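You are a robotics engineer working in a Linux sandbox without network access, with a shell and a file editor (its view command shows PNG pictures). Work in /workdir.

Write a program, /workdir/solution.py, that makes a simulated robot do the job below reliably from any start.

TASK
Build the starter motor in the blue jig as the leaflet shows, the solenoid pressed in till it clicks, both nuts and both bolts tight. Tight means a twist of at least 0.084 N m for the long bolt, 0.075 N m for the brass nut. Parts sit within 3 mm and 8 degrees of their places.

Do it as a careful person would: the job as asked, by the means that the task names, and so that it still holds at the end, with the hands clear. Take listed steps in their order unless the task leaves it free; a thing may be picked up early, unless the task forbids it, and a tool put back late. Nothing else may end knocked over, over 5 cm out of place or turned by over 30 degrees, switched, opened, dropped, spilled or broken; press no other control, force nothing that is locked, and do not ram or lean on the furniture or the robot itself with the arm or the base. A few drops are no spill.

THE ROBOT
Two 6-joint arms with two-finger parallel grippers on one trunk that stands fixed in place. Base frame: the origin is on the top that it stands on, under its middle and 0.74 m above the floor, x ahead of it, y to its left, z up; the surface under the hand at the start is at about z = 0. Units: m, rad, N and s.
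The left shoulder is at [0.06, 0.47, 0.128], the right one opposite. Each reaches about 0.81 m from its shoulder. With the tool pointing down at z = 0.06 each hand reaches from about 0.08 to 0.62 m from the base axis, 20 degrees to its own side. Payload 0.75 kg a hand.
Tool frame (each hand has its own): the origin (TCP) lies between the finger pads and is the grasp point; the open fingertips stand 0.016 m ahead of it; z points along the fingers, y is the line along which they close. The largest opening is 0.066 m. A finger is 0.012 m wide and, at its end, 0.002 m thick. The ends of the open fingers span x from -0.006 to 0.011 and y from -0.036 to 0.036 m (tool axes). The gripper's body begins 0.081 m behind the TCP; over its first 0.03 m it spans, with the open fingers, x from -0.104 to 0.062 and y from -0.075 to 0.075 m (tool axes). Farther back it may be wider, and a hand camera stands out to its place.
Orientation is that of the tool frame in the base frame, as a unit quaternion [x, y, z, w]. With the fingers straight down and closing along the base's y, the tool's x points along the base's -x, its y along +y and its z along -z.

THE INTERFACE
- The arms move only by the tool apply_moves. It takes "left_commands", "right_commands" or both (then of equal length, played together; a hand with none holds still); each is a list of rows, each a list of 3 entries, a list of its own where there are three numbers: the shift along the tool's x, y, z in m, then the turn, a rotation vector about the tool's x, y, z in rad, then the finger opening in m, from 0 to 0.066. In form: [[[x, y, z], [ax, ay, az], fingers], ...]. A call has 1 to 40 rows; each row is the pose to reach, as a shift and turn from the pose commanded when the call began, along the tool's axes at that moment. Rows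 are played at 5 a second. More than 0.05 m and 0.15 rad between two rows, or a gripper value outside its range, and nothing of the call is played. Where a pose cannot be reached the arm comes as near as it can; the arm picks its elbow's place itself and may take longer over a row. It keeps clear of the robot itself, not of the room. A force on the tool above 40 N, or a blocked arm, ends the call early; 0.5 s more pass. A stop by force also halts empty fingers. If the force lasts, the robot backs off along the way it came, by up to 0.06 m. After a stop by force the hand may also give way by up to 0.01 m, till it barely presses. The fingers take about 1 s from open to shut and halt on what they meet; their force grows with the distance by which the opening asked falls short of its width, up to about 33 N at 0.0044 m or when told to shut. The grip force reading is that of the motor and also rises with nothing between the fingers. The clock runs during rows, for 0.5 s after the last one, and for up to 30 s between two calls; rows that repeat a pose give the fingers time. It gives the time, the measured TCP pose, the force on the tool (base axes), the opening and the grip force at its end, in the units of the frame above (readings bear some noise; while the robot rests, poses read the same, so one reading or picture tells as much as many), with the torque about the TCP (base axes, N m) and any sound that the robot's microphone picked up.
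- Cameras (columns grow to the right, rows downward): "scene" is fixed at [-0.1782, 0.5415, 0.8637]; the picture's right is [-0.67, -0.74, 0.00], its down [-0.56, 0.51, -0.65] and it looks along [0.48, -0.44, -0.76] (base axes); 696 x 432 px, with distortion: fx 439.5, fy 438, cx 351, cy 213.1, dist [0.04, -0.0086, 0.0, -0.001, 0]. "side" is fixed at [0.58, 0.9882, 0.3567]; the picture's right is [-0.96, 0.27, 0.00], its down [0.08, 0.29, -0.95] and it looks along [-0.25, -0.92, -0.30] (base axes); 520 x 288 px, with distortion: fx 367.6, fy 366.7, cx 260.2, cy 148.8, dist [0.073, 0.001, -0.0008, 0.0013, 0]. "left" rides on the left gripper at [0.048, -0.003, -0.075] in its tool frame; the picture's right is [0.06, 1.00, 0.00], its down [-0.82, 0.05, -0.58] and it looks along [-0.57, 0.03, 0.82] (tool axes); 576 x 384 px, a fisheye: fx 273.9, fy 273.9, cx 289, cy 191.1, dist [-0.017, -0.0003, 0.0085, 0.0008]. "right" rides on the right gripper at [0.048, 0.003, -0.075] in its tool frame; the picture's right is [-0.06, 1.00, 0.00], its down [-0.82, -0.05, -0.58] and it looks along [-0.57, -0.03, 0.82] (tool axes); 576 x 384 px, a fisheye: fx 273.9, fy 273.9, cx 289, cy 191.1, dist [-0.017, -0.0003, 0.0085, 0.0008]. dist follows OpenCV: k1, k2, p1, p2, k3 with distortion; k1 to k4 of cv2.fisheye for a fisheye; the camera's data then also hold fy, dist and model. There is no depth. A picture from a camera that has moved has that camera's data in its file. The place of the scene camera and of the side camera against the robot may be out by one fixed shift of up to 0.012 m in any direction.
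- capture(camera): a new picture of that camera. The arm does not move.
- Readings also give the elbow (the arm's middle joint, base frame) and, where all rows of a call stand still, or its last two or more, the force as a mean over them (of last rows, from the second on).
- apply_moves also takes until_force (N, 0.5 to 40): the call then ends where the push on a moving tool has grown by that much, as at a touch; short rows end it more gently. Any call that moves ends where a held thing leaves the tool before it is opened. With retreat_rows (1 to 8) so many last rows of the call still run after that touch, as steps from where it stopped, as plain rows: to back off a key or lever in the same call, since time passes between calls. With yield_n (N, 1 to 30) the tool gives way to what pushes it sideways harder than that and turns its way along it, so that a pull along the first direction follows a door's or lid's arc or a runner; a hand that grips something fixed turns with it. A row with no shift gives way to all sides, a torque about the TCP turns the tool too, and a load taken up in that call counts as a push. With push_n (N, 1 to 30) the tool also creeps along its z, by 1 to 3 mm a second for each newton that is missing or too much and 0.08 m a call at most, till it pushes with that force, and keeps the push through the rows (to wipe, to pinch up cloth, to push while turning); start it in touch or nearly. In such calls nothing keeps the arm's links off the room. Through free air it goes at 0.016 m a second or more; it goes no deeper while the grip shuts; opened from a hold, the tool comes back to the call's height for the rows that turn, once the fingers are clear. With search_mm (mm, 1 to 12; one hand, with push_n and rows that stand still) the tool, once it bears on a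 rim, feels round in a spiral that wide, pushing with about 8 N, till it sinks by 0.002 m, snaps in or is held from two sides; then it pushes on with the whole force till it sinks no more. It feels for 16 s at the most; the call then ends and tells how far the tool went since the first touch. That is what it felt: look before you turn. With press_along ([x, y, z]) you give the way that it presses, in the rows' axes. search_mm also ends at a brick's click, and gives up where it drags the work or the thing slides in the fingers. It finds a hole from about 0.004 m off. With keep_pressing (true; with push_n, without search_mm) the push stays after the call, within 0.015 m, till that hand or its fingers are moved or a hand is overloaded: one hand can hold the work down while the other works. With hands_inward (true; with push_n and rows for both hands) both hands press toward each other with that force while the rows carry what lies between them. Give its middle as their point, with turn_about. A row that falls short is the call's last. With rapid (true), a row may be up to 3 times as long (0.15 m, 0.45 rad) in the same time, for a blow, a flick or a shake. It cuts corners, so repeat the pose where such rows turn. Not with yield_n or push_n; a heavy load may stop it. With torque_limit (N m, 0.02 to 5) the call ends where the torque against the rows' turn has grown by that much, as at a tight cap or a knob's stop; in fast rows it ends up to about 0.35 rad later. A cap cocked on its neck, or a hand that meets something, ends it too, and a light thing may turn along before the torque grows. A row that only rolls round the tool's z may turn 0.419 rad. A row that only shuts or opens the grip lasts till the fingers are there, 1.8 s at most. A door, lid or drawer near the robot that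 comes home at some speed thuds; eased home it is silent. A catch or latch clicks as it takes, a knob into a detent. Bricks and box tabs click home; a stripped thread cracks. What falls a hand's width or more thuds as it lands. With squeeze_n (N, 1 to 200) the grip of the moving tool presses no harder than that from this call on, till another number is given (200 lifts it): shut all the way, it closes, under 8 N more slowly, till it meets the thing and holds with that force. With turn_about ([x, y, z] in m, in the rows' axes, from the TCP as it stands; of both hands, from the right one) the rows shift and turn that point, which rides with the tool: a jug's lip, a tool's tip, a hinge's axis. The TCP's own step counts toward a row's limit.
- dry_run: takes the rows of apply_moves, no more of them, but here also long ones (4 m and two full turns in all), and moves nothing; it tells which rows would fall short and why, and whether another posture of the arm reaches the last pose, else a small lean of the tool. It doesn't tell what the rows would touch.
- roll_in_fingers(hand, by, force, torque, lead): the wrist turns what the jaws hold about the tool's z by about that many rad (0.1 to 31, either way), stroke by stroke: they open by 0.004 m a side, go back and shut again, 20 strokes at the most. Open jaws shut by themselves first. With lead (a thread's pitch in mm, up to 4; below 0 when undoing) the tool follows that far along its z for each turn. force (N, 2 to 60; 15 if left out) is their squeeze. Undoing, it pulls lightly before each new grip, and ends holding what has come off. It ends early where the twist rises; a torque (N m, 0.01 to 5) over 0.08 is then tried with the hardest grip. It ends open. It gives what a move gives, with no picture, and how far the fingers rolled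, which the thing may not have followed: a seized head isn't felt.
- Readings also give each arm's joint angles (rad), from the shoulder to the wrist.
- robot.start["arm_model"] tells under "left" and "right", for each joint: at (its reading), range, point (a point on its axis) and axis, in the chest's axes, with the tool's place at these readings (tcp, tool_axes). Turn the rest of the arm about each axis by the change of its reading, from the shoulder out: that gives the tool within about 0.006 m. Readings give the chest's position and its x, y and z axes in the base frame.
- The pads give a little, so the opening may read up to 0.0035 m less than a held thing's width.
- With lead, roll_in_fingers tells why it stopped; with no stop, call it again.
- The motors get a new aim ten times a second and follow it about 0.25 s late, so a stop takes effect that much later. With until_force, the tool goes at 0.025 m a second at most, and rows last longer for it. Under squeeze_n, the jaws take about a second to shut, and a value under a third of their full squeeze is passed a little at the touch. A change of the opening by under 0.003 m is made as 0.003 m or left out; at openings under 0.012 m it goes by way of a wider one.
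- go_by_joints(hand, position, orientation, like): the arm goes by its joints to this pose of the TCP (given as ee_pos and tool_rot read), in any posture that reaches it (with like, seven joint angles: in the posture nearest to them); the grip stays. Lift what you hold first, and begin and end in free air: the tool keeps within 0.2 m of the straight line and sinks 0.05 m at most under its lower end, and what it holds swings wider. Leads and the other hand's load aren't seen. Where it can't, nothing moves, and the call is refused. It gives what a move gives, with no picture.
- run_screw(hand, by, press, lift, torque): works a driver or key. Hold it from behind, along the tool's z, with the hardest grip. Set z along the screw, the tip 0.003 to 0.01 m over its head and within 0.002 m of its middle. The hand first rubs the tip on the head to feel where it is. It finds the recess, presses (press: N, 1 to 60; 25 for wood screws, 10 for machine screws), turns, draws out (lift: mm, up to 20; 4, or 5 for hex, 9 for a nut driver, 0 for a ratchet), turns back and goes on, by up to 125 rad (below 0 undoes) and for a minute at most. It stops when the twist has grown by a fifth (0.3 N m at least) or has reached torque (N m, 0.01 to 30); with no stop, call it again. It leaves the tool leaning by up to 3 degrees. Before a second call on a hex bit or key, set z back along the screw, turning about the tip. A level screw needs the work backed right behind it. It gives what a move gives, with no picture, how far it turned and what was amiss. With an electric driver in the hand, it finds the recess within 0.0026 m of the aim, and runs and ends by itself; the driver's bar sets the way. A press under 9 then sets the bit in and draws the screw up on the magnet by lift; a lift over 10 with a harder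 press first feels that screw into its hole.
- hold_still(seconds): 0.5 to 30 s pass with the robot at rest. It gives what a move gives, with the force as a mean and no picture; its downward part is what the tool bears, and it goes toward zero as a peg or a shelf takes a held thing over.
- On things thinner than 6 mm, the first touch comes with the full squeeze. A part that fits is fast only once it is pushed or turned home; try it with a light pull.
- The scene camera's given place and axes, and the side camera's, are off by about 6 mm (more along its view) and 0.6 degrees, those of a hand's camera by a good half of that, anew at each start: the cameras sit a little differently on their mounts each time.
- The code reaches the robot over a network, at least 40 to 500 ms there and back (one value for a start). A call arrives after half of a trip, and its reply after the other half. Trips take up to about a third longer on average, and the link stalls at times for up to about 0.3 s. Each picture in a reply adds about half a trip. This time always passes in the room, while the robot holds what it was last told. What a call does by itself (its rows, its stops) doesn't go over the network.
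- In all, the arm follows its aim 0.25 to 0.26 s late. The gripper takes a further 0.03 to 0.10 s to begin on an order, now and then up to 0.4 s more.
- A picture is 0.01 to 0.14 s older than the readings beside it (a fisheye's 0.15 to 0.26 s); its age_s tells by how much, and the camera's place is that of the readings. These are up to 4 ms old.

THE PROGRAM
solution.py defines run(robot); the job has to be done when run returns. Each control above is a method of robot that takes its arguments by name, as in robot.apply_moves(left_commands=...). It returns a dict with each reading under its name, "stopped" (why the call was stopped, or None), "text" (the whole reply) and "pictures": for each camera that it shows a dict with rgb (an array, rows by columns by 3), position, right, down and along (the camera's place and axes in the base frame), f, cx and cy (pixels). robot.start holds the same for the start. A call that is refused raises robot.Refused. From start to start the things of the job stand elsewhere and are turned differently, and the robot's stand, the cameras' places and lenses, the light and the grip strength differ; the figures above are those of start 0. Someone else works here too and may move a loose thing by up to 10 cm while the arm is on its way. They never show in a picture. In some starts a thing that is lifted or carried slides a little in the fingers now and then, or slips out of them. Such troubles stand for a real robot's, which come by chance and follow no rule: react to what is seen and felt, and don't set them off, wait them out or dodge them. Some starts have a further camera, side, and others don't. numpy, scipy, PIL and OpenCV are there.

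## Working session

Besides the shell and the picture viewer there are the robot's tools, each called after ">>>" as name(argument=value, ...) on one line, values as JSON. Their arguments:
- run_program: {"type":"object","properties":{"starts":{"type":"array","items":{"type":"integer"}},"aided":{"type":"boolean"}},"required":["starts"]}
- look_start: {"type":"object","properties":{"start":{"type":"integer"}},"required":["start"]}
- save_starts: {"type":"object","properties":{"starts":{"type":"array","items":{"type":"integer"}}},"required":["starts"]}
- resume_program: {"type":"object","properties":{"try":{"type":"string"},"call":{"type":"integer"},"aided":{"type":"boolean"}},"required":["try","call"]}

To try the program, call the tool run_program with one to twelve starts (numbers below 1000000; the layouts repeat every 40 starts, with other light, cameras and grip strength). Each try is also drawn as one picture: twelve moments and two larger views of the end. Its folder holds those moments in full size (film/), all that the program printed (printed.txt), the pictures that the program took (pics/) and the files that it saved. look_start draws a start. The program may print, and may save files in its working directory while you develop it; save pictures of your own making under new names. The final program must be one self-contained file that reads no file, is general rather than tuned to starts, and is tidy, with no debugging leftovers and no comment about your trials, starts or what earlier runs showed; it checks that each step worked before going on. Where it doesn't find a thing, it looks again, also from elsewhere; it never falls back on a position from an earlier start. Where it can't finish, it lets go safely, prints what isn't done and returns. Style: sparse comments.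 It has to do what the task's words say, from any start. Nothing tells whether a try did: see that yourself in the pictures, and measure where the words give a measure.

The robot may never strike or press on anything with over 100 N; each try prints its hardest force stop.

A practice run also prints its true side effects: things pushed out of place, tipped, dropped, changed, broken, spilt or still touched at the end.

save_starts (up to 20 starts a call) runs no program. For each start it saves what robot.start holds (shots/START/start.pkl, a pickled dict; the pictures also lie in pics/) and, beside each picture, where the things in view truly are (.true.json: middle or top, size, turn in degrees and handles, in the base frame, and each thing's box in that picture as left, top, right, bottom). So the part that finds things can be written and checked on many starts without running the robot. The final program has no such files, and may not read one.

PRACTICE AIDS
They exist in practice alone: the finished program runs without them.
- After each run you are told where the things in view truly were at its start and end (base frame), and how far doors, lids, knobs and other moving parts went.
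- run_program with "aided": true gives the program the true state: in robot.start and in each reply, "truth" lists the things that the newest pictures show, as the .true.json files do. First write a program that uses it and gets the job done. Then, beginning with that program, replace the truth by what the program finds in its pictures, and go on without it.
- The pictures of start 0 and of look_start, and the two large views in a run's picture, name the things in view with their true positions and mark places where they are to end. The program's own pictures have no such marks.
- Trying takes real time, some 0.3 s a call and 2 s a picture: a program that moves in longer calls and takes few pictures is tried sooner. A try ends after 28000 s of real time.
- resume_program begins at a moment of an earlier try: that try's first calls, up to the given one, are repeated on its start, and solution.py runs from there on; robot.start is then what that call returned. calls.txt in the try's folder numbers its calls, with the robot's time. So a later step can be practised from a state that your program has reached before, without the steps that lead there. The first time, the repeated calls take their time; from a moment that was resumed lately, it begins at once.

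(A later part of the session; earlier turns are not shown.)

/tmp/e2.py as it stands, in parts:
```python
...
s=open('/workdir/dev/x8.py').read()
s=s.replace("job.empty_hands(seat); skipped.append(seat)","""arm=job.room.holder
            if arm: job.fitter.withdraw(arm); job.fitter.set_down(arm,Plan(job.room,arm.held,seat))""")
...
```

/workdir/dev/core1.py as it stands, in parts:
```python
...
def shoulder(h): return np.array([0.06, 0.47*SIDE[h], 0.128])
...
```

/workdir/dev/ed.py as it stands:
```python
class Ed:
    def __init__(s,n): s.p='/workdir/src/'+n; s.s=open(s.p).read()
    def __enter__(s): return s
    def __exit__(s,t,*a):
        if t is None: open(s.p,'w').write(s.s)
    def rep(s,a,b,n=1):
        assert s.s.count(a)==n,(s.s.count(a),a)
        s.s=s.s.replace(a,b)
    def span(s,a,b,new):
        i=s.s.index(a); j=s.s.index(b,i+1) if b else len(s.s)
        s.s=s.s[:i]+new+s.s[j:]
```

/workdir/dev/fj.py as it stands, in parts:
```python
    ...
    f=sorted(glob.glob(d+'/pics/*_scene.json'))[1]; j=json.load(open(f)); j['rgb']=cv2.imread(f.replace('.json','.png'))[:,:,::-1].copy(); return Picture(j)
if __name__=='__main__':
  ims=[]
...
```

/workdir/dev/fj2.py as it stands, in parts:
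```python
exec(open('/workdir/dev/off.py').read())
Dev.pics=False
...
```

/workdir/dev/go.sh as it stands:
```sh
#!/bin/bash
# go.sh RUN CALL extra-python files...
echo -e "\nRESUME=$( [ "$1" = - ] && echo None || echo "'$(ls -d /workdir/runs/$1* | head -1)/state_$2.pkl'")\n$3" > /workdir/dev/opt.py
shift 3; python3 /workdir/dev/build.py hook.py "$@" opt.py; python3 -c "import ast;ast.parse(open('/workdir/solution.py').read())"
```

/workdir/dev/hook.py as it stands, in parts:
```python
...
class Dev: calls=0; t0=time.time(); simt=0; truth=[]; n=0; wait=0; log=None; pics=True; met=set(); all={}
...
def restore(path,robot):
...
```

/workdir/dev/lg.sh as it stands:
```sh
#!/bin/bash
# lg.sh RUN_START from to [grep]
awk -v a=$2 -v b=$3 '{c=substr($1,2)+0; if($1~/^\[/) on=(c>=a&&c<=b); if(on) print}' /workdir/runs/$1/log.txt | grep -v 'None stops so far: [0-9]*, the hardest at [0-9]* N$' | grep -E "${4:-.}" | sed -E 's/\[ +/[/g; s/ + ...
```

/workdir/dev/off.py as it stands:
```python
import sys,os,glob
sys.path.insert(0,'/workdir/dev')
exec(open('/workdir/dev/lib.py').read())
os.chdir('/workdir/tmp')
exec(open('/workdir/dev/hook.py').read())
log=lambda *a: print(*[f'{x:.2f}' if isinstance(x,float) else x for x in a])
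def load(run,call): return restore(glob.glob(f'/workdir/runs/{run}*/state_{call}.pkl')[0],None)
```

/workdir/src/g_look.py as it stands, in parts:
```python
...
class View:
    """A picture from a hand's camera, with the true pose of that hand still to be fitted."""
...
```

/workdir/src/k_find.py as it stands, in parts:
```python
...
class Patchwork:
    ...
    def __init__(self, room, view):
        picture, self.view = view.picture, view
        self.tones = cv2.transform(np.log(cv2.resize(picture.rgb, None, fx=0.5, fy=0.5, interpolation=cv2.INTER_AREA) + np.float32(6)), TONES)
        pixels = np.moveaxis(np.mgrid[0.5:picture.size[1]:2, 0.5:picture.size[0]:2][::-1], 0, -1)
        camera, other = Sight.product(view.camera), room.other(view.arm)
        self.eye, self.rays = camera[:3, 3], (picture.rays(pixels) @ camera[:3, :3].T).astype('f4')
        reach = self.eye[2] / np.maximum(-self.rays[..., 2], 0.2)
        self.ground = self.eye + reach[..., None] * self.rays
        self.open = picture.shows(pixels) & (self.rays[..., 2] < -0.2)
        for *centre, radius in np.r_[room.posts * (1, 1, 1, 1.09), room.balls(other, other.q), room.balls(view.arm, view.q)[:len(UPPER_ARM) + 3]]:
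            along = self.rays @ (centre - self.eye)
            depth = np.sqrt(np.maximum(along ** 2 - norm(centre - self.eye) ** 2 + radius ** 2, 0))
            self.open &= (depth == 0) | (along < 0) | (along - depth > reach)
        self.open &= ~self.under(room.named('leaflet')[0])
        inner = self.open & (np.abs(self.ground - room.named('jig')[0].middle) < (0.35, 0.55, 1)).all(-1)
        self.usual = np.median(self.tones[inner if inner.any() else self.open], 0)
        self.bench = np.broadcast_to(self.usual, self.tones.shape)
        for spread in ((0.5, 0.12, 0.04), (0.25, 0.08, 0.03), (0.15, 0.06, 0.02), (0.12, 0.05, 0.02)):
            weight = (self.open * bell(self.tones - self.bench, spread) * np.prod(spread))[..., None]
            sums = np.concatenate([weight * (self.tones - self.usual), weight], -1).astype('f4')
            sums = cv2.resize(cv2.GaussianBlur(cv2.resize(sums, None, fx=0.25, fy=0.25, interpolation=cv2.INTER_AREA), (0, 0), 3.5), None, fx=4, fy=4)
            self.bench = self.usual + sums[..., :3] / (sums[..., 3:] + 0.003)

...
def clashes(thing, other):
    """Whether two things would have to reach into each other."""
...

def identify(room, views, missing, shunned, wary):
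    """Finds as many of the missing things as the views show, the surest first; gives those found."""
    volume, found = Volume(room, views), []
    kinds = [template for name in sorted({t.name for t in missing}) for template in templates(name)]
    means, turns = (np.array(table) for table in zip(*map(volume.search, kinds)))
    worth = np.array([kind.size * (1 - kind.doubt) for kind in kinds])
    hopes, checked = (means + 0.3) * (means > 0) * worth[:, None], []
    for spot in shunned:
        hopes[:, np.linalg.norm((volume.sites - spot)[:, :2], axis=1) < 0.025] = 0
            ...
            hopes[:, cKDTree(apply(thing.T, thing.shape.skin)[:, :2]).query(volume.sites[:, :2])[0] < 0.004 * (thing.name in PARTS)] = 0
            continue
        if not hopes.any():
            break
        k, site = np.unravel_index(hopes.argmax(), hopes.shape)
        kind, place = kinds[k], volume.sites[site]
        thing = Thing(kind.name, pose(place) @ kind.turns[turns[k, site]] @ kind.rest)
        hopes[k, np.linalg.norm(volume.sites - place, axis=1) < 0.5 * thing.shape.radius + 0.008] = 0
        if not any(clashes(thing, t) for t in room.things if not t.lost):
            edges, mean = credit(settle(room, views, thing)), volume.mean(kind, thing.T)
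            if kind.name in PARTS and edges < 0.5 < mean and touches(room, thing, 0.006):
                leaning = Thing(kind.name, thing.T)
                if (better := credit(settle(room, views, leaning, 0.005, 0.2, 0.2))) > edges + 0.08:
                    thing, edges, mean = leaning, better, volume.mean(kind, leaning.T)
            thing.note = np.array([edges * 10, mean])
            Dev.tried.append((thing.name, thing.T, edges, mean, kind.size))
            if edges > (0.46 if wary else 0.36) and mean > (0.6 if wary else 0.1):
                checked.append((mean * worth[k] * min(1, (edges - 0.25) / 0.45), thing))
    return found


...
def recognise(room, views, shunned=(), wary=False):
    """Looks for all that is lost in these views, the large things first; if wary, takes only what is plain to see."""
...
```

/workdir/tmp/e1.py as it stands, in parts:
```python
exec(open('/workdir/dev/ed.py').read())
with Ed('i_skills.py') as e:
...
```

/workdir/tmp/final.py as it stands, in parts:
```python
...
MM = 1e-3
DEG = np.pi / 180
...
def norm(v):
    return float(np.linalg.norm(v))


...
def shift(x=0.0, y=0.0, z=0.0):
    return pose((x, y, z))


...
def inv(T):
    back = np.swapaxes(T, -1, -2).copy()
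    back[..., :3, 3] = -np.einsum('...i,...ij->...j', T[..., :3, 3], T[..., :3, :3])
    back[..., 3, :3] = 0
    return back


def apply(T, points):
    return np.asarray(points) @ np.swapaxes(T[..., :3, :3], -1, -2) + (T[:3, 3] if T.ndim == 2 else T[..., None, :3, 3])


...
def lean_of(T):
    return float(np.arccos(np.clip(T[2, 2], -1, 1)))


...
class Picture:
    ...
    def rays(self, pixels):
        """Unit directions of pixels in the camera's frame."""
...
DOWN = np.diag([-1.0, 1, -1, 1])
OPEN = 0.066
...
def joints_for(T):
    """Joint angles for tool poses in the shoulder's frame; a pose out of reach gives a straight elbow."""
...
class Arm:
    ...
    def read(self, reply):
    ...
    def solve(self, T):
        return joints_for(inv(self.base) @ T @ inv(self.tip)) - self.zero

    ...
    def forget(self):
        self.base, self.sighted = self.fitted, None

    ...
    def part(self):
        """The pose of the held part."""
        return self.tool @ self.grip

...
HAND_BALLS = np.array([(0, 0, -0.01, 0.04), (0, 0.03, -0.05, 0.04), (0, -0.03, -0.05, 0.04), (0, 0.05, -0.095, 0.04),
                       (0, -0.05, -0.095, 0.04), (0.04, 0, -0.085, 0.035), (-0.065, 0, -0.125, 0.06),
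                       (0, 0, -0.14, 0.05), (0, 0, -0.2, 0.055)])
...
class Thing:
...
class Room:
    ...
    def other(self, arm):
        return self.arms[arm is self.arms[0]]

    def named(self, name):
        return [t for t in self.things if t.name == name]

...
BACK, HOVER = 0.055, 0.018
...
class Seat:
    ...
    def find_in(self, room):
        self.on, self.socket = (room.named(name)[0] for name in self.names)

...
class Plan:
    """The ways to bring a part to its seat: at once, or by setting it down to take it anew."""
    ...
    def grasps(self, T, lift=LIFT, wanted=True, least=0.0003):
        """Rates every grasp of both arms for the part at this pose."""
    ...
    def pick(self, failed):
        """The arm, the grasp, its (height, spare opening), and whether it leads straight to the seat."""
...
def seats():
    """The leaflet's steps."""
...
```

View /workdir/tmp/o.png

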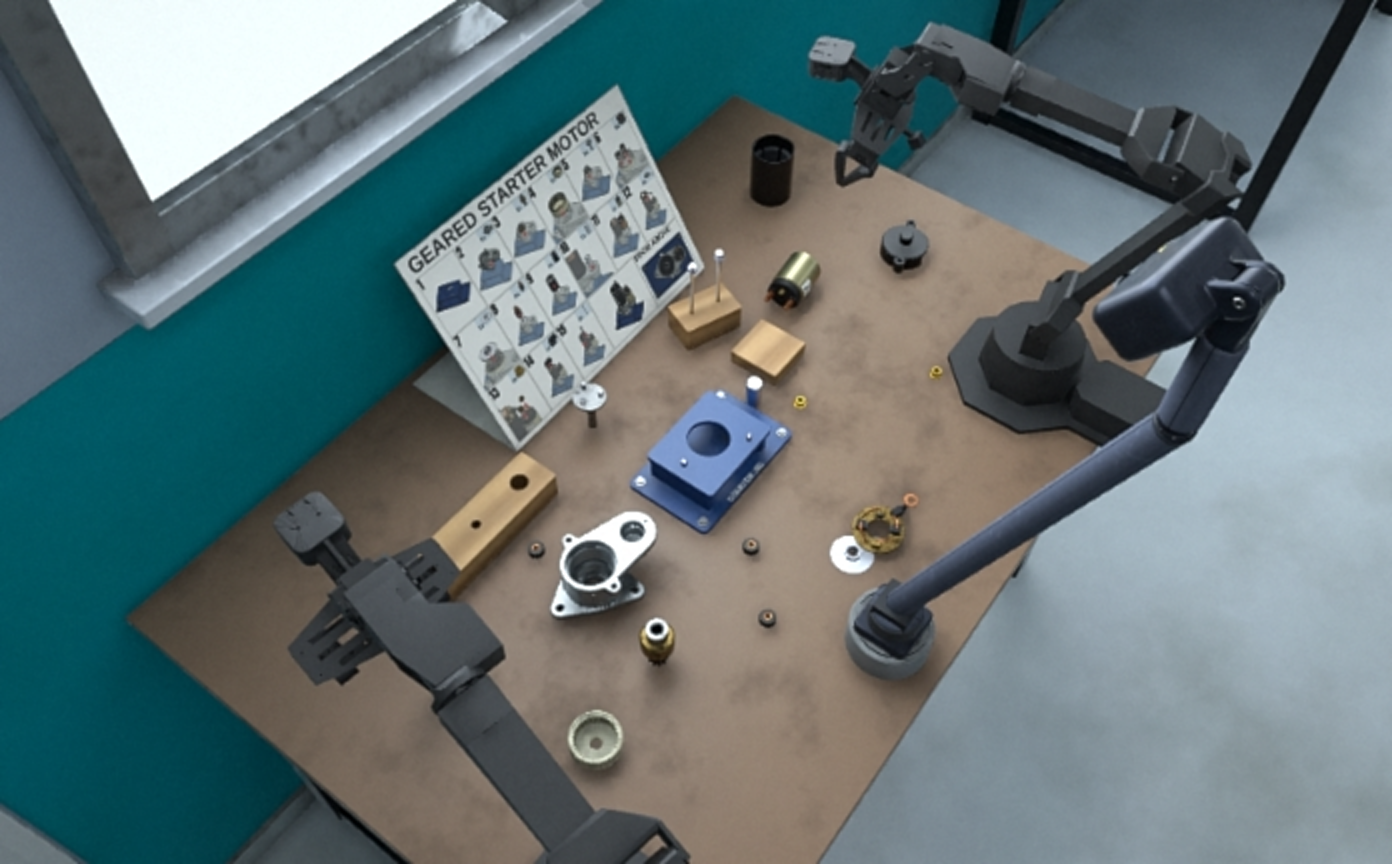

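```bash
cd /workdir; cat > /tmp/t.py <<'EOF'
exec(open('/workdir/dev/off.py').read())
Dev.pics=False
f='/workdir/runs/064_start199/pics/018_scene.json'; j=json.load(open(f)); j['rgb']=cv2.imread(f.replace('.json','.png'))[:,:,::-1].copy(); P=Picture(j)
def bp(px,z):
    r=P.given[:3,:3]@P.rays(np.array([px],float)/2-0.25)[0]; e=P.given[:3,3]; p=e+r*(z-e[2])/r[2]; return p
for px in [(948,352),(963,403),(1020,433),(1073,428),(975,320),(1000,316)]:
    p=bp(px,0.003); print(px,p/MM,(p[:2]-(0.06,-0.47))/MM,norm(p[:2]-(0.06,-0.47))/MM)
p=bp((936,372),0.004); print(p/MM, norm(p[:2]-(0.06,-0.47))/MM); print(bp((800,402),0.004)/MM)
EOF
python3 /tmp/t.py; python3 - <<'EOF'
import cv2,glob,numpy as np,json
out=[]
for r,side in (('064_start199','right'),('064_start220','left')):
    fs=sorted(glob.glob(f'/workdir/runs/{r}/pics/*_{side}.json'))[:24]
    def d(f):
        j=json.load(open(f)); p=np.array(j['position']); a=np.array(j['along']); t=np.array([0.11,0.36*(1 if side=='left' else -1),0])-p; return -t@a/np.linalg.norm(t)+np.linalg.norm(t)
    out.append(np.hstack([cv2.imread(f.replace('.json','.png')) for f in sorted(fs,key=d)[:3]]))
cv2.imwrite('/workdir/tmp/o.png',np.vstack(out))
EOF
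```

```text
(948, 352) [ 175.9 -427.6    3. ] [115.9  42.4] 123.45108264140275
(963, 403) [ 113.6 -360.7    3. ] [ 53.6 109.3] 121.73999233766106
(1020, 433) [  27.6 -362.3    3. ] [-32.4 107.7] 112.49572498597003
(1073, 428) [ -24.9 -412.6    3. ] [-84.9  57.4] 102.49656858322149
(975, 320) [ 175.5 -503.5    3. ] [115.5 -33.5] 120.2272934121864
(1000, 316) [ 150.5 -532.1    3. ] [ 90.5 -62.1] 109.7570159161416
[ 170.6 -385.     4. ] 139.45412723901018
[ 291.7 -226.7    4. ]
```

View /workdir/tmp/o.png

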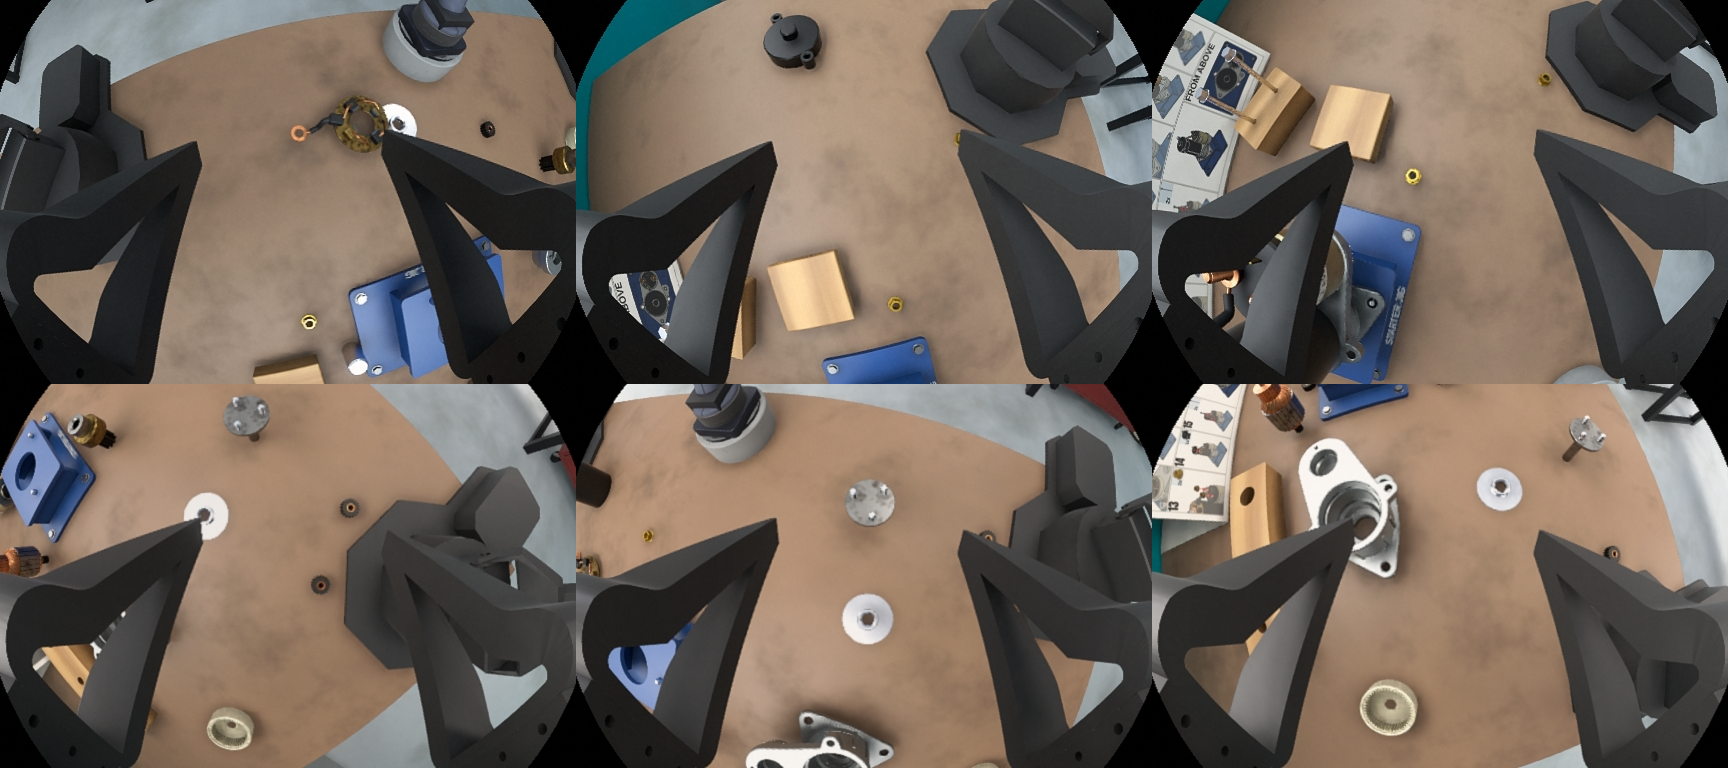

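```bash
cd /workdir; cat dev/s0.py | head -30; cat runs/064_start199/pics/021_left.json; grep -n capture runs/064_start199/calls.txt | head -70 | tr '\n' ' '; ls runs/064_start199/pics/*.png | head -75 | xargs -n1 basename | tr '\n' ' '
```

```text
exec(open('/workdir/dev/off.py').read())
Dev.pics=False
STARTS=[0,2,19,34,7,11,23,24,30,5,14,37]
def data(s):
    room,views,tr=restore(glob.glob(f'/workdir/runs/051_start{s}/state_*.pkl')[0],None)
    room.errors=np.zeros(42)
    for a in room.arms: a.base=a.fitted=a.shoulder; a.zero=np.zeros(6); a.tip=np.eye(4)
    room.learn(views[:8])
    for v in views[8:]: v.tool=Guess(v.arm.frames(v.q)[-1],0.003,0.012,(0,0,-0.03)); v.camera=[v.tool,v.arm.mount]
    return room,views,tr
{"position": [0.2577, 0.0486, 0.2823], "right": [0.8678, 0.4969, 0.0024], "down": [0.3562, -0.6253, 0.6943], "along": [0.3465, -0.6017, -0.7197], "f": 273.9, "cx": 289.0, "cy": 191.1, "fy": 273.9, "dist": [-0.017, -0.0003, 0.0085, 0.0008], "model": "fisheye", "age_s": 0.183}3:3 1.9 s capture 5:5 3.9 s capture 9:9 7.7 s capture 11:11 9.4 s capture 15:15 16.6 s capture 16:16 17.1 s capture 18:18 20.7 s capture 20:20 26.4 s capture 23:23 37.5 s capture 26:26 47.7 s capture 29:29 54.7 s capture 31:31 59.3 s capture 33:33 63.3 s capture 36:36 75.1 s capture 39:39 85.9 s capture 41:41 88.2 s capture 43:43 90.4 s capture 45:45 92.5 s capture 47:47 94.5 s capture 49:49 96.6 s capture 51:51 98.7 s capture 53:53 100.6 s capture 55:55 103.4 s capture 57:57 106.1 s capture 59:59 108.9 s capture 61:61 110.8 s capture 63:63 113.2 s capture 66:66 120.0 s capture 68:68 122.3 s capture 70:70 124.5 s capture 72:72 126.7 s capture 74:74 128.6 s capture 76:76 130.7 s capture 78:78 132.8 s capture 80:80 134.8 s capture 82:82 137.3 s capture 84:84 139.6 s capture 86:86 141.6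 s capture 88:88 143.5 s capture 90:90 145.8 s capture 93:93 182.6 s capture 95:95 184.9 s capture 97:97 188.1 s capture 99:99 190.5 s capture 101:101 192.4 s capture 103:103 194.6 s capture 105:105 196.8 s capture 107:107 198.9 s capture 109:109 201.0 s capture 111:111 203.4 s capture 113:113 205.5 s capture 115:115 207.7 s capture 117:117 210.1 s capture 120:120 217.3 s capture 122:122 219.7 s capture 124:124 223.2 s capture 126:126 225.3 s capture 128:128 227.3 s capture 130:130 229.9 s capture 132:132 232.6 s capture 134:134 235.2 s capture 136:136 237.5 s capture 138:138 239.9 s capture 140:140 242.0 s capture 142:142 244.4 s capture 144:144 246.7 s capture 147:147 266.9 s capture 149:149 270.6 s capture 152:152 281.3 s capture 155:155 283.9 s capture 000_left.png 000_right.png 000_scene.png 000_side.png 003_left.png 005_left.png 010_right.png 012_right.png 018_scene.png 019_scene.png 021_left.png 024_left.png 029_left.png 033_left.png 038_right.png 040_right.png 043_right.png 048_right.png 052_left.png 055_left.png 057_left.png 059_left.png 062_left.png 064_left.png 066_left.png 069_left.png 071_left.png 074_left.png 076_left.png 078_left.png 081_left.png 085_right.png 087_right.png 089_right.png 092_right.png 094_right.png 096_right.png 098_right.png 1001_right.png 1003_right.png 1005_right.png 1007_right.png 1009_right.png 1011_right.png 1013_right.png 1015_right.png 1017_right.png 1019_right.png 101_right.png 1021_right.png 1025_left.png 1027_left.png 1029_left.png 1031_left.png 1033_left.png 1035_left.png 1037_left.png 1039_left.png 103_right.png 1041_left.png 1043_left.png 1045_left.png 1047_left.png 1049_left.png 1052_right.png 1054_right.png 1056_right.png 1058_right.png 105_right.png 1060_right.png 1062_right.png 1064_right.png 1066_right.png 1068_right.png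 1070_right.png 
```

```bash
cd /workdir; cat > dev/rs.py <<'EOF'
exec(open('/workdir/dev/off.py').read())
Dev.pics=False
L=[]; log=lambda *a:L.append(a)
def pic(f):
    j=json.load(open(f)); j['rgb']=cv2.imread(f.replace('.json','.png'))[:,:,::-1].copy(); return Picture(j)
def replay(d,most=34):
    first=min(int(f.split('_')[-1][:-4]) for f in glob.glob(d+'/state_*.pkl')); job=restore(f'{d}/state_{first}.pkl',None); room=job.room
    n=sum('capture' in l and int(l.split()[0])<=first for l in open(d+'/calls.txt'))
    fs=sorted(glob.glob(d+'/pics/*.json'),key=lambda f:int(f.split('/')[-1].split('_')[0])); start=[f for f in fs if '/000_' in f]; fs=[f for f in fs if f not in start][:n]
    fs=fs[max(i for i,f in enumerate(fs) if 'scene' in f)+1:][:most]; views=[]
    for arm in room.arms: arm.forget(); arm.q=np.array([-0.2*arm.side,-0.45,1.9,0,1.3,0]); arm.gap=OPEN
    for f in fs:
        arm=room.arms['right' in f]; P=pic(f); s=[x for x in start if arm.name in x][0]
        M=np.eye(4); M[:3,3]=(0.048,-0.003*arm.side,-0.075); M[:3,:3]=Rotation.from_matrix(np.array([[0.06*arm.side,1,0],[-0.82,0.05*arm.side,-0.58],[-0.57,0.03*arm.side,0.82]]).T).as_matrix()
        was=arm.q; arm.q=joints_for(inv(arm.shoulder)@P.given@inv(M)); arm.picture=lambda P=P:P
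        views.append(View(arm)); arm.q=was; del arm.picture
    return job,views
def test(d,most=34):
    job,views=replay(d,most); room=job.room; old=[(t.name,t.middle,t.lost) for t in room.things]; t0=time.time(); L.clear(); Dev.tried=[]
    room.things=[t for t in room.things if t.name in('jig','leaflet')]+[Thing(n,shift(0.5),lost=True) for n in ['rack','pad','stand',*(s.name for s in seats())]]
    recognise(room,views)
    new=[(t.name,(t.middle/MM).round()) for t in room.things if not t.lost and min([norm(m-t.middle) for n,m,l in old if n==t.name and not l],default=1)>0.008]
    print(d[-12:],len(views),round(time.time()-t0),'lost',[t.name for t in room.things if t.lost],'new',new,'weak',[(a[1],a[3],a[4].round()) for a in L if a[0]=='found' and (a[3][0]<4.6 or a[3][1]<0.75)],flush=True)
    return room,views
if __name__=='__main__':
  for r in sys.argv[1:]:
    for d in sorted(glob.glob(f'/workdir/runs/{r}*')): test(d)
EOF
cat > /tmp/e.py <<'EOF'
exec(open('/workdir/dev/ed.py').read())
with Ed('k_find.py') as e:
    e.rep("room.posts * (1, 1, 1, 1.09)","room.posts + (0, 0, 0, 0.003)")
    e.rep("if edges > (0.46 if wary else 0.36) and mean > (0.6 if wary else 0.1):","if edges > (0.46 if wary else 0.36) and mean > (0.6 if wary else 0.1) and not blocked(room, thing):")
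    e.rep("        if not any(clashes(thing, t) for t in room.things if not t.lost):\n","        if not blocked(room, thing):\n")
    e.rep("def identify(","""def blocked(room, thing):
    return any(clashes(thing, other) for other in room.things if not other.lost)


def identify(""")
EOF
python3 /tmp/e.py; python3 dev/rs.py 064_start199 064_start220 064_start185
```

```text
064_start199 34 30 lost [] new [('nut', array([ 170., -386.,    5.]))] weak []
064_start220 34 41 lost [] new [('planet', array([154., 371.,   6.]))] weak []
064_start185 34 50 lost [] new [] weak []
```

```bash
cd /workdir; (python3 dev/rs.py 064_start19[4568] 064_start203 064_start215 057_start17[356] > tmp/rs1.txt 2>&1 &); cat > /tmp/t.py <<'EOF'
import sys; sys.argv=sys.argv[:1]
exec(open('/workdir/dev/rs.py').read())
log=lambda *a: print(*[f'{x:.2f}' if isinstance(x,float) else x for x in a])
for run,call,name,spots in (('064_start220',302,'planet',[(0.0726,0.3339),(0.154,0.371)]),('064_start199',814,'nut',[(0.170,-0.386)])):
  for spot in spots:
    job=load(run,call); room=job.room; seat=job.todo[0][1]; seat.find_in(room)
    loose=[t for t in room.named(name) if not t.seated]
    for t in loose: t.lost=True
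    th=loose[0]; th.lost=False; th.T=shift(*spot)
    for arm in room.arms: arm.q=np.array([-0.2*arm.side,-0.45,1.9,0,1.3,0])
    plan=Plan(room,th,seat); picks,ways=plan.grasps(th.T,plan.lift)
    print(run,spot,np.isfinite(picks).sum((1,2)),picks.max((1,2)))
    try:
        arm,k,way,direct=plan.pick([]); T=th.T@plan.part.tools[k]; print(arm.solve(T)/DEG, T[:3,2], lean_of(T@DOWN)/DEG)
        poses=np.array([T,T@shift(z=-BACK)]); print((np.linalg.norm(apply(poses, HAND_BALLS[:, :3]) - (*arm.shoulder[:2, 3], 0.045), axis=-1) - HAND_BALLS[:, 3]).min(-1)*1000)
    except Trouble as t: print(t)
EOF
python3 /tmp/t.py
```

```text
064_start220 (0.0726, 0.3339) [62  0] [-2.1 -inf]
plan left [np.int64(19), np.int64(10)] True -3.97 -0.80 [ 0. 20.]
[-79.3   7.4 137.4  -4.7  76.3  -2.7] [-0.2  0.6 -0.8] 40.00000000000001
[113.5 149.5]
064_start220 (0.154, 0.371) [62  0] [-2.1 -inf]
plan left [np.int64(21), np.int64(10)] True -3.87 -0.80 [ 0. 20.]
[-44.7   7.5 137.3  -1.6  76.4  -0. ] [-0.5  0.5 -0.8] 40.00000000000001
[113.6 149.9]
064_start199 (0.17, -0.386) [ 0 40] [-inf  -2.]
plan right [np.int64(4), np.int64(9)] True -3.09 -0.80 [ 0. 20.]
[ 49.9   5.8 140.1  -6.5  72.9  -3. ] [-0.3 -0.6 -0.8] 40.00000000000001
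[115.  149.3]
```

```bash
cd /workdir; dev/go.sh 064_start220 302 'MAXTIME=3200; MAXTROUBLE=25; STOP=17' x8.py; python3 - <<'EOF'
exec(open('/workdir/dev/off.py').read())
job=load('064_start220',302); print(len(job.todo),[ (a,s.name) for a,s in job.todo][:4])
EOF
W=170 dev/lg.sh 064_start185 1620 1665; W=170 dev/lg.sh 064_start198 1415 1465
```

```text
19 [('place', 'planet'), ('place', 'planet'), ('place', 'bearing'), ('place', 'armature')]
[1620 2722s] stroke -57.30 63.03 119.58 False 10.30 [3.4 4. 3.4] 0.88 2.06
[1622 2726s] centre [-1.4 2.1 -2.2]
[1623 2728s] centre [-1.8 1.3 2. ]
[1624 2729s] centre [0.3 2. -0.9]
[1625 2730s] centre [-0.9 -0.3 -1.5]
[1626 2731s] centre [0.1 -0. 1. ]
[1627 2732s] grip 12.00 [-2.9 -4.4 -2.2]
[1628 2736s] reply apply_moves stopped in row 10 (right hand): the torque grew by the amount asked; the commanded pose is now the measured one 
[1630 2739s] reply apply_moves stopped in row 3 (right hand): the torque grew by the amount asked; the commanded pose is now the measured one 
[1630 2739s] tighten True 3.38 8.80 -0.04
[1631 2740s] reply apply_moves stopped in row 3 (right hand): the torque grew by the amount asked; the commanded pose is now the measured one 
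[1631 2740s] tighten True 5.21 8.80 -0.06
[1631 2740s] stroke -57.30 63.03 62.22 True 8.80 [0.7 1.5 0.7] 0.74 -0.20
[1633 2743s] TRUTH [('brush cover', [0.324, -0.03, 0.219], -90.0, 0), ('long bolt', [0.367, -0.03, 0.167], -126.0, 0), ('long bolt', [0.283, -0.03, 0.167], -78.0, 0)]
[1633 2743s] CHECKPOINT tighten bolt rss 360 1633 real 3270 wait 2886 cpu 221
[1633 2743s] driver right 2.00 0.76 [19.5 -96.9 165.3]
[1637 2751s] study r[-1. -1.7 0.8] 0.64 motor [0.2 -0.3] [-0.5 -0.8 0.3]
[1637 2751s] look 1.79 0.00 [0.1 0.2 -2.2] 0.55 []
[1637 2751s] centre [1.2 -2. -17. ]
[1638 2754s] centre [0.8 0.9 4. ]
[1639 2755s] centre [0.7 1.1 3.8]
[1640 2757s] centre [0.9 -0.6 -1.5]
[1641 2758s] centre [-0.1 -0.5 0.9]
[1643 2759s] study r[-0.1 0. -0.3] 0.65 motor [0.1 0.1] [-0.1 -0.4 0.2]
[1643 2759s] look 1.79 0.00 [0.1 -0.2 -1.2] 0.57 []
[1644 2761s] centre [0.2 -0.1 -0.1]
[1645 2762s] grip 11.40 [-1. -2.2 -3.6]
[1646 2767s] reply apply_moves stopped in row 12 (right hand): the held thing left the tool; the commanded pose is now the measured one 
[1646 2767s] stroke -97.40 166.16 246.54 False 0.60 [5.7 12. 8.1] 1.41 1.62
[1648 2770s] TROUBLE the fingers came off the bolt
[1648 2770s] driver right 2.00 0.78 [19.4 -96.9 165.3]
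[1652 2782s] study r[-1. -1.5 0.2] 0.65 motor [0.2 0. ] [0.1 -0.1 0.2]
[1652 2782s] look 1.41 -1.20 [-0.1 -0.3 0.2] 0.58 []
[1652 2782s] centre [1.3 0.4 -14.9]
[1653 2785s] centre [0.1 -1.1 0.9]
[1654 2786s] centre [0.1 -0.8 1.1]
[1655 2787s] centre [0.2 -0.5 1. ]
[1657 2788s] study r[-0.1 -0.1 0.2] 0.66 motor [0.1 0.1] [-0. -0.1 0.1]
[1657 2788s] look 1.41 -1.20 [-0.1 -0.2 0.1] 0.55 []
[1658 2790s] centre [0.5 0.2 0.5]
[1659 2791s] grip 9.50 [-4.6 -7. -2.2]
[1660 2793s] reply apply_moves stopped in row 3 (right hand): the torque grew by the amount asked; the commanded pose is now the measured one 
[1662 2799s] reply apply_moves stopped in row 10 (right hand): the torque grew by the amount asked; the commanded pose is now the measured one 
[1662 2799s] tighten True -71.79 9.00 0.11
[1663 2801s] reply apply_moves stopped in row 4 (right hand): the torque grew by the amount asked; the commanded pose is now the measured one 
[1663 2801s] tighten True -67.49 9.00 0.06
[1663 2801s] stroke -97.40 166.16 29.91 True 9.00 [3.4 7.6 7.8] 1.34 1.64
[1665 2804s] TRUTH [('brush cover', [0.324, -0.03, 0.219], -90.0, 0), ('long bolt', [0.367, -0.03, 0.167], -126.0, 0), ('long bolt', [0.283, -0.031, 0.167], -101.0, 0)]
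[1665 2804s] CHECKPOINT end 1665 real 3344 wait 2956 cpu 225
[1415 2250s] centre [0.1 -1. -2. ]
[1416 2251s] centre [-0.5 -0.2 1.6]
[1417 2252s] centre [0.6 -0.5 0.1]
[1419 2254s] study r[-0.5 -0.1 -0.1] 0.54 motor [-0.1 0.1] [-0.1 -0.3 -0.7]
[1419 2254s] look 1.49 -2.99 [0.4 -0. 1. ] 0.49 []
[1420 2255s] centre [1.4 0.5 -0.6]
[1421 2256s] centre [-1.3 -0.4 -1.5]
[1422 2257s] centre [0.5 -0.1 -1. ]
[1423 2258s] grip 12.10 [-6. -7.2 -2.2]
[1424 2260s] reply apply_moves stopped in row 6 (right hand): the torque grew by the amount asked; the commanded pose is now the measured one 
[1426 2263s] reply apply_moves stopped in row 3 (right hand): the torque grew by the amount asked; the commanded pose is now the measured one 
[1426 2263s] tighten True -6.88 8.80 0.10
[1427 2264s] reply apply_moves stopped in row 3 (right hand): the torque grew by the amount asked; the commanded pose is now the measured one 
[1427 2264s] tighten True -5.33 9.00 0.06
[1427 2264s] stroke -97.40 166.16 92.19 True 9.00 [4.4 5.4 4.5] 1.28 1.04
[1429 2267s] TRUTH [('brush cover', [0.325, -0.029, 0.219], -89.0, 0), ('long bolt', [0.367, -0.029, 0.167], -177.0, 0), ('long bolt', [0.283, -0.03, 0.167], -82.0, 0)]
[1429 2267s] CHECKPOINT tighten bolt rss 356 1429 real 2690 wait 2262 cpu 242
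[1429 2267s] driver right 2.00 0.81 [19.5 -96.9 165.3]
[1433 2274s] study r[-2.6 -1.1 1.5] 0.58 motor [-0.1 0.1] [-0.5 0.2 0.5]
[1433 2274s] look 1.79 0.00 [0.2 -0.4 -1.8] 0.63 []
[1433 2274s] centre [2.8 0.2 -11.1]
[1434 2276s] centre [0.1 -0.3 -1.4]
[1435 2277s] centre [-0.6 0.2 -0.5]
[1437 2278s] study r[-0.5 -0.1 0.1] 0.59 motor [-0.3 0.3] [-0.2 -0.1 -0. ]
[1437 2278s] look 1.79 0.00 [0.6 -0.6 0.1] 0.59 []
[1438 2279s] centre [-0.8 0.9 0.5]
[1439 2280s] centre [-0. -0.1 0.5]
[1440 2282s] grip 9.50 [-1.1 -1.9 -0.6]
[1441 2283s] reply apply_moves stopped in row 3 (right hand): the torque grew by the amount asked; the commanded pose is now the measured one 
[1443 2287s] reply apply_moves stopped in row 8 (right hand): the held thing left the tool; the commanded pose is now the measured one 
[1443 2287s] tighten True -73.51 0.00 -0.05
[1445 2290s] TROUBLE the fingers came off the bolt
[1445 2290s] driver right 0.00 0.74 [19.6 -96.9 165.3]
[1449 2295s] study r[-2.5 -1.3 1.5] 0.57 motor [-0.2 -0.1] [0.1 0.2 -0.1]
[1449 2295s] look 1.75 -1.20 [0.4 -0.1 -0.7] 0.53 []
[1449 2295s] centre [1.7 -3.4 -10.9]
[1450 2297s] centre [0.6 0.2 -2.9]
[1451 2299s] centre [-0.3 0.8 -4.3]
[1452 2300s] centre [-0.2 0.5 -3.3]
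[1453 2301s] centre [-0.1 -0.1 -3.3]
[1454 2302s] centre [-0.3 -0.1 -1.6]
[1457 2304s] study r[-0.5 -0. 0.1] 0.59 motor [-0.3 0.2] [-0.1 -0.1 0. ]
[1457 2304s] look 1.75 -1.20 [0.4 -0.5 0.7] 0.52 []
[1458 2306s] centre [-0.3 -0.1 -0.4]
[1459 2307s] grip 9.40 [-1.1 -2.1 0. ]
[1460 2308s] reply apply_moves stopped in row 3 (right hand): the torque grew by the amount asked; the commanded pose is now the measured one 
[1462 2311s] reply apply_moves stopped in row 4 (right hand): the torque grew by the amount asked; the commanded pose is now the measured one 
[1462 2311s] tighten True -81.88 8.80 -0.06
[1463 2312s] reply apply_moves stopped in row 4 (right hand): the torque grew by the amount asked; the commanded pose is now the measured one 
[1463 2312s] tighten True -77.92 8.60 -0.07
[1463 2312s] stroke -97.40 166.16 19.77 True 8.60 [-4.1 -6. -1.5] 1.71 1.29
[1465 2316s] TRUTH [('brush cover', [0.324, -0.029, 0.219], -90.0, 0), ('long bolt', [0.367, -0.029, 0.167], -178.0, 0), ('long bolt', [0.283, -0.03, 0.167], -95.0, 0)]
[1465 2316s] CHECKPOINT end 1465 real 2754 wait 2321 cpu 246
```

>>> resume_program(try="064_start220", call=302, aided=true)

```text
start 220: the program ran to its end; ended at 801 s after 193 calls; force stops 0; side effects: none; picture: runs/065_start220/film.png
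truly, at the start (base frame, m): nose casting middle [0.348, 0.223, 0.035], turned -73.0 degrees; pinion clutch middle [0.213, 0.04, 0.038], turned -164.0 degrees; ring gear middle [0.368, 0.435, 0.013], turned 137.0 degrees; planet carrier middle [0.085, 0.202, 0.038], turned 172.0 degrees; planet gear middle [0.068, 0.336, 0.006], turned 148.0 degrees; planet gear middle [0.15, 0.374, 0.006], turned -137.0 degrees; planet gear middle [0.402, -0.024, 0.006], turned 24.0 degrees; bearing plate middle [0.188, 0.228, 0.005], turned 64.0 degrees; armature middle [0.419, 0.061, 0.06], turned 83.0 degrees; magnet barrel middle [0.123, -0.286, 0.045], turned -67.0 degrees; solenoid plunger middle [0.385, -0.309, 0.022], turned -126.0 degrees; brush plate middle [0.258, -0.253, 0.009], turned -118.0 degrees; brush cover middle [0.601, -0.393, 0.02], turned 46.0 degrees; new solenoid middle [0.438, -0.115, 0.026], turned -36.0 degrees; long bolt middle [0.478, -0.226, 0.071], turned -90.0 degrees; long bolt middle [0.479, -0.27, 0.071], turned -90.0 degrees
truly, at the end (base frame, m): nose casting middle [0.323, -0.045, 0.079], turned -90.0 degrees; pinion clutch middle [0.324, -0.031, 0.058], turned 179.0 degrees; ring gear middle [0.325, -0.031, 0.111], turned 173.0 degrees; planet carrier middle [0.325, -0.031, 0.08], turned 157.0 degrees; planet gear middle [0.34, -0.029, 0.113], turned 50.0 degrees; planet gear middle [0.319, -0.045, 0.113], turned -37.0 degrees; planet gear middle [0.316, -0.019, 0.113], turned 9.0 degrees; bearing plate middle [0.188, 0.228, 0.005], turned 64.0 degrees; armature middle [0.419, 0.061, 0.06], turned 83.0 degrees; magnet barrel middle [0.123, -0.286, 0.045], turned -67.0 degrees; solenoid plunger middle [0.385, -0.309, 0.022], turned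 -126.0 degrees; brush plate middle [0.258, -0.253, 0.009], turned -118.0 degrees; brush cover middle [0.601, -0.393, 0.02], turned 46.0 degrees; new solenoid middle [0.438, -0.115, 0.026], turned -36.0 degrees; long bolt middle [0.478, -0.226, 0.071], turned -90.0 degrees; long bolt middle [0.479, -0.27, 0.071], turned -90.0 degrees
built 800
```

```bash
cd /workdir; cat tmp/rs1.txt; ls runs | tail -2; W=170 dev/lg.sh 065 0 2000 | grep -v "route\|study" | head -90
```

```text
064_start194 34 54 lost [] new [] weak [('nut', array([6.5, 0.6]), array([ 630., -378.,    5.]))]
064_start195 34 40 lost [] new [] weak []
064_start196 34 35 lost [] new [] weak []
064_start198 34 35 lost [] new [] weak []
064_start203 34 38 lost [] new [] weak []
064_start215 34 37 lost [] new [] weak []
057_start173 34 41 lost [] new [] weak [('carrier', array([4.5, 2.5]), array([189., 343.,  37.]))]
057_start175 34 35 lost [] new [] weak []
057_start176 34 37 lost [] new [('planet', array([290., 125.,   6.]))] weak []
064_start220
065_start220awk: fatal: cannot open file `/workdir/runs/065/log.txt' for reading: No such file or directory
```

```bash
cd /workdir; W=150 dev/lg.sh 065_start220 0 2000 | grep -v "route\|study\|lower\|over\|held\|gate" | head -90; grep "found planet" runs/057_start176/log.txt
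```

```text
[302 0s] CHECKPOINT place planet rss 136 302 real 253 wait 0 cpu 2
[302 0s] plan right [np.int64(10), np.int64(3)] True -3.15 -0.60 [0. 20.]
[305 505s] locate planet [-1.7 2.2 0.1] [-0.1 0. -0.1] tool [0.8 -0. 0.2 0. 0.1 -0. ] 0.09
[305 505s] TROUBLE the planet isn't where it was
[380 614s] found planet 6.78 [7.4 1.2] [155. 371. 7.5] 1.24
[380 614s] plan left [np.int64(21), np.int64(10)] True -3.84 -0.80 [0. 20.]
[383 649s] locate planet [1.5 -0.4 0. ] [0.2 0.1 4.8] tool [0. -0.1 0.3 0. -0.1 0.1] 0.50
[385 650s] locate planet [0.2 -0.2 0.1] [0.2 0.2 0.1] tool [0. 0. 0.2 0. -0. 0. ] 0.45
[388 654s] at grasp [0.4 0.5 0.2 -0.1 -0.1 -0.1] [1.1 -0.4 0.9]
[391 657s] gap 17.00 18.00 31.70 [1.1 0.3 1.1 0. 0.3 -0.1]
[393 658s] insert -1.38 [9. 6.]
[417 688s] caught 3.53 [0. 0.]
[423 693s] caught 3.18 [0. 0.]
[426 697s] caught 3.30 [-0.3 -0.7]
[430 701s] caught 3.41 [0.1 0.8]
[450 723s] down [0.2 -1.9 10.6 0.1 0.2 0.3]
[455 726s] inspect planet [0.1 -0.8 -0.2 -0. 0.3 0.1] 0.55 0.46
[455 726s] TRUTH [('planet carrier', [0.324, -0.031, 0.08], 158.0, 0), ('planet gear', [0.068, 0.336, 0.006], 148.0, 0), ('planet gear', [0.319, -0.04
[455 726s] CHECKPOINT place planet rss 337 455 real 488 wait 160 cpu 76
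[455 726s] plan left [np.int64(19), np.int64(10)] True -3.65 -0.80 [0. 20.]
[458 763s] locate planet [0.5 -1. 0.1] [0.2 -0. 5.4] tool [-0.1 -0.1 0.4 -0. -0.1 0.1] 0.58
[460 764s] locate planet [0.2 -0.6 0.1] [0.6 0.1 0. ] tool [0.2 -0. 0.3 0. -0. 0. ] 0.50
[461 766s] at grasp [-0.3 -0.4 -0.1 0.1 -0.1 0.3] [0.9 -1.3 2.9]
[464 770s] gap 17.00 18.00 32.10 [-0.1 -0.4 0.4 0.1 0. 0.3]
[466 771s] insert -0.85 [9. 6.]
[490 796s] down [0.4 -0.2 9.9 0.2 -0.1 -0.3]
[495 800s] inspect planet [-0.2 0.5 -3.5 -0.5 0.4 -0.6] 0.49 0.48
[495 800s] TRUTH [('planet carrier', [0.325, -0.031, 0.08], 157.0, 0), ('planet gear', [0.34, -0.029, 0.113], 50.0, 0), ('planet gear', [0.319, -0.045
[495 800s] CHECKPOINT end 495 real 572 wait 209 cpu 110
[91 148s] found planet 6.66 [7.3 1.2] [171.3 163.    8.5] 2.44
[91 148s] found planet 5.77 [6.4 1.2] [238.2  41.1  10. ] 0.36
[91 148s] found planet 8.56 [7.6 1.5] [238.9  39.8   5.9] 0.93
[382 557s] found planet 4.66 [6.9 0.8] [290.  124.7   7.1] 0.95
```

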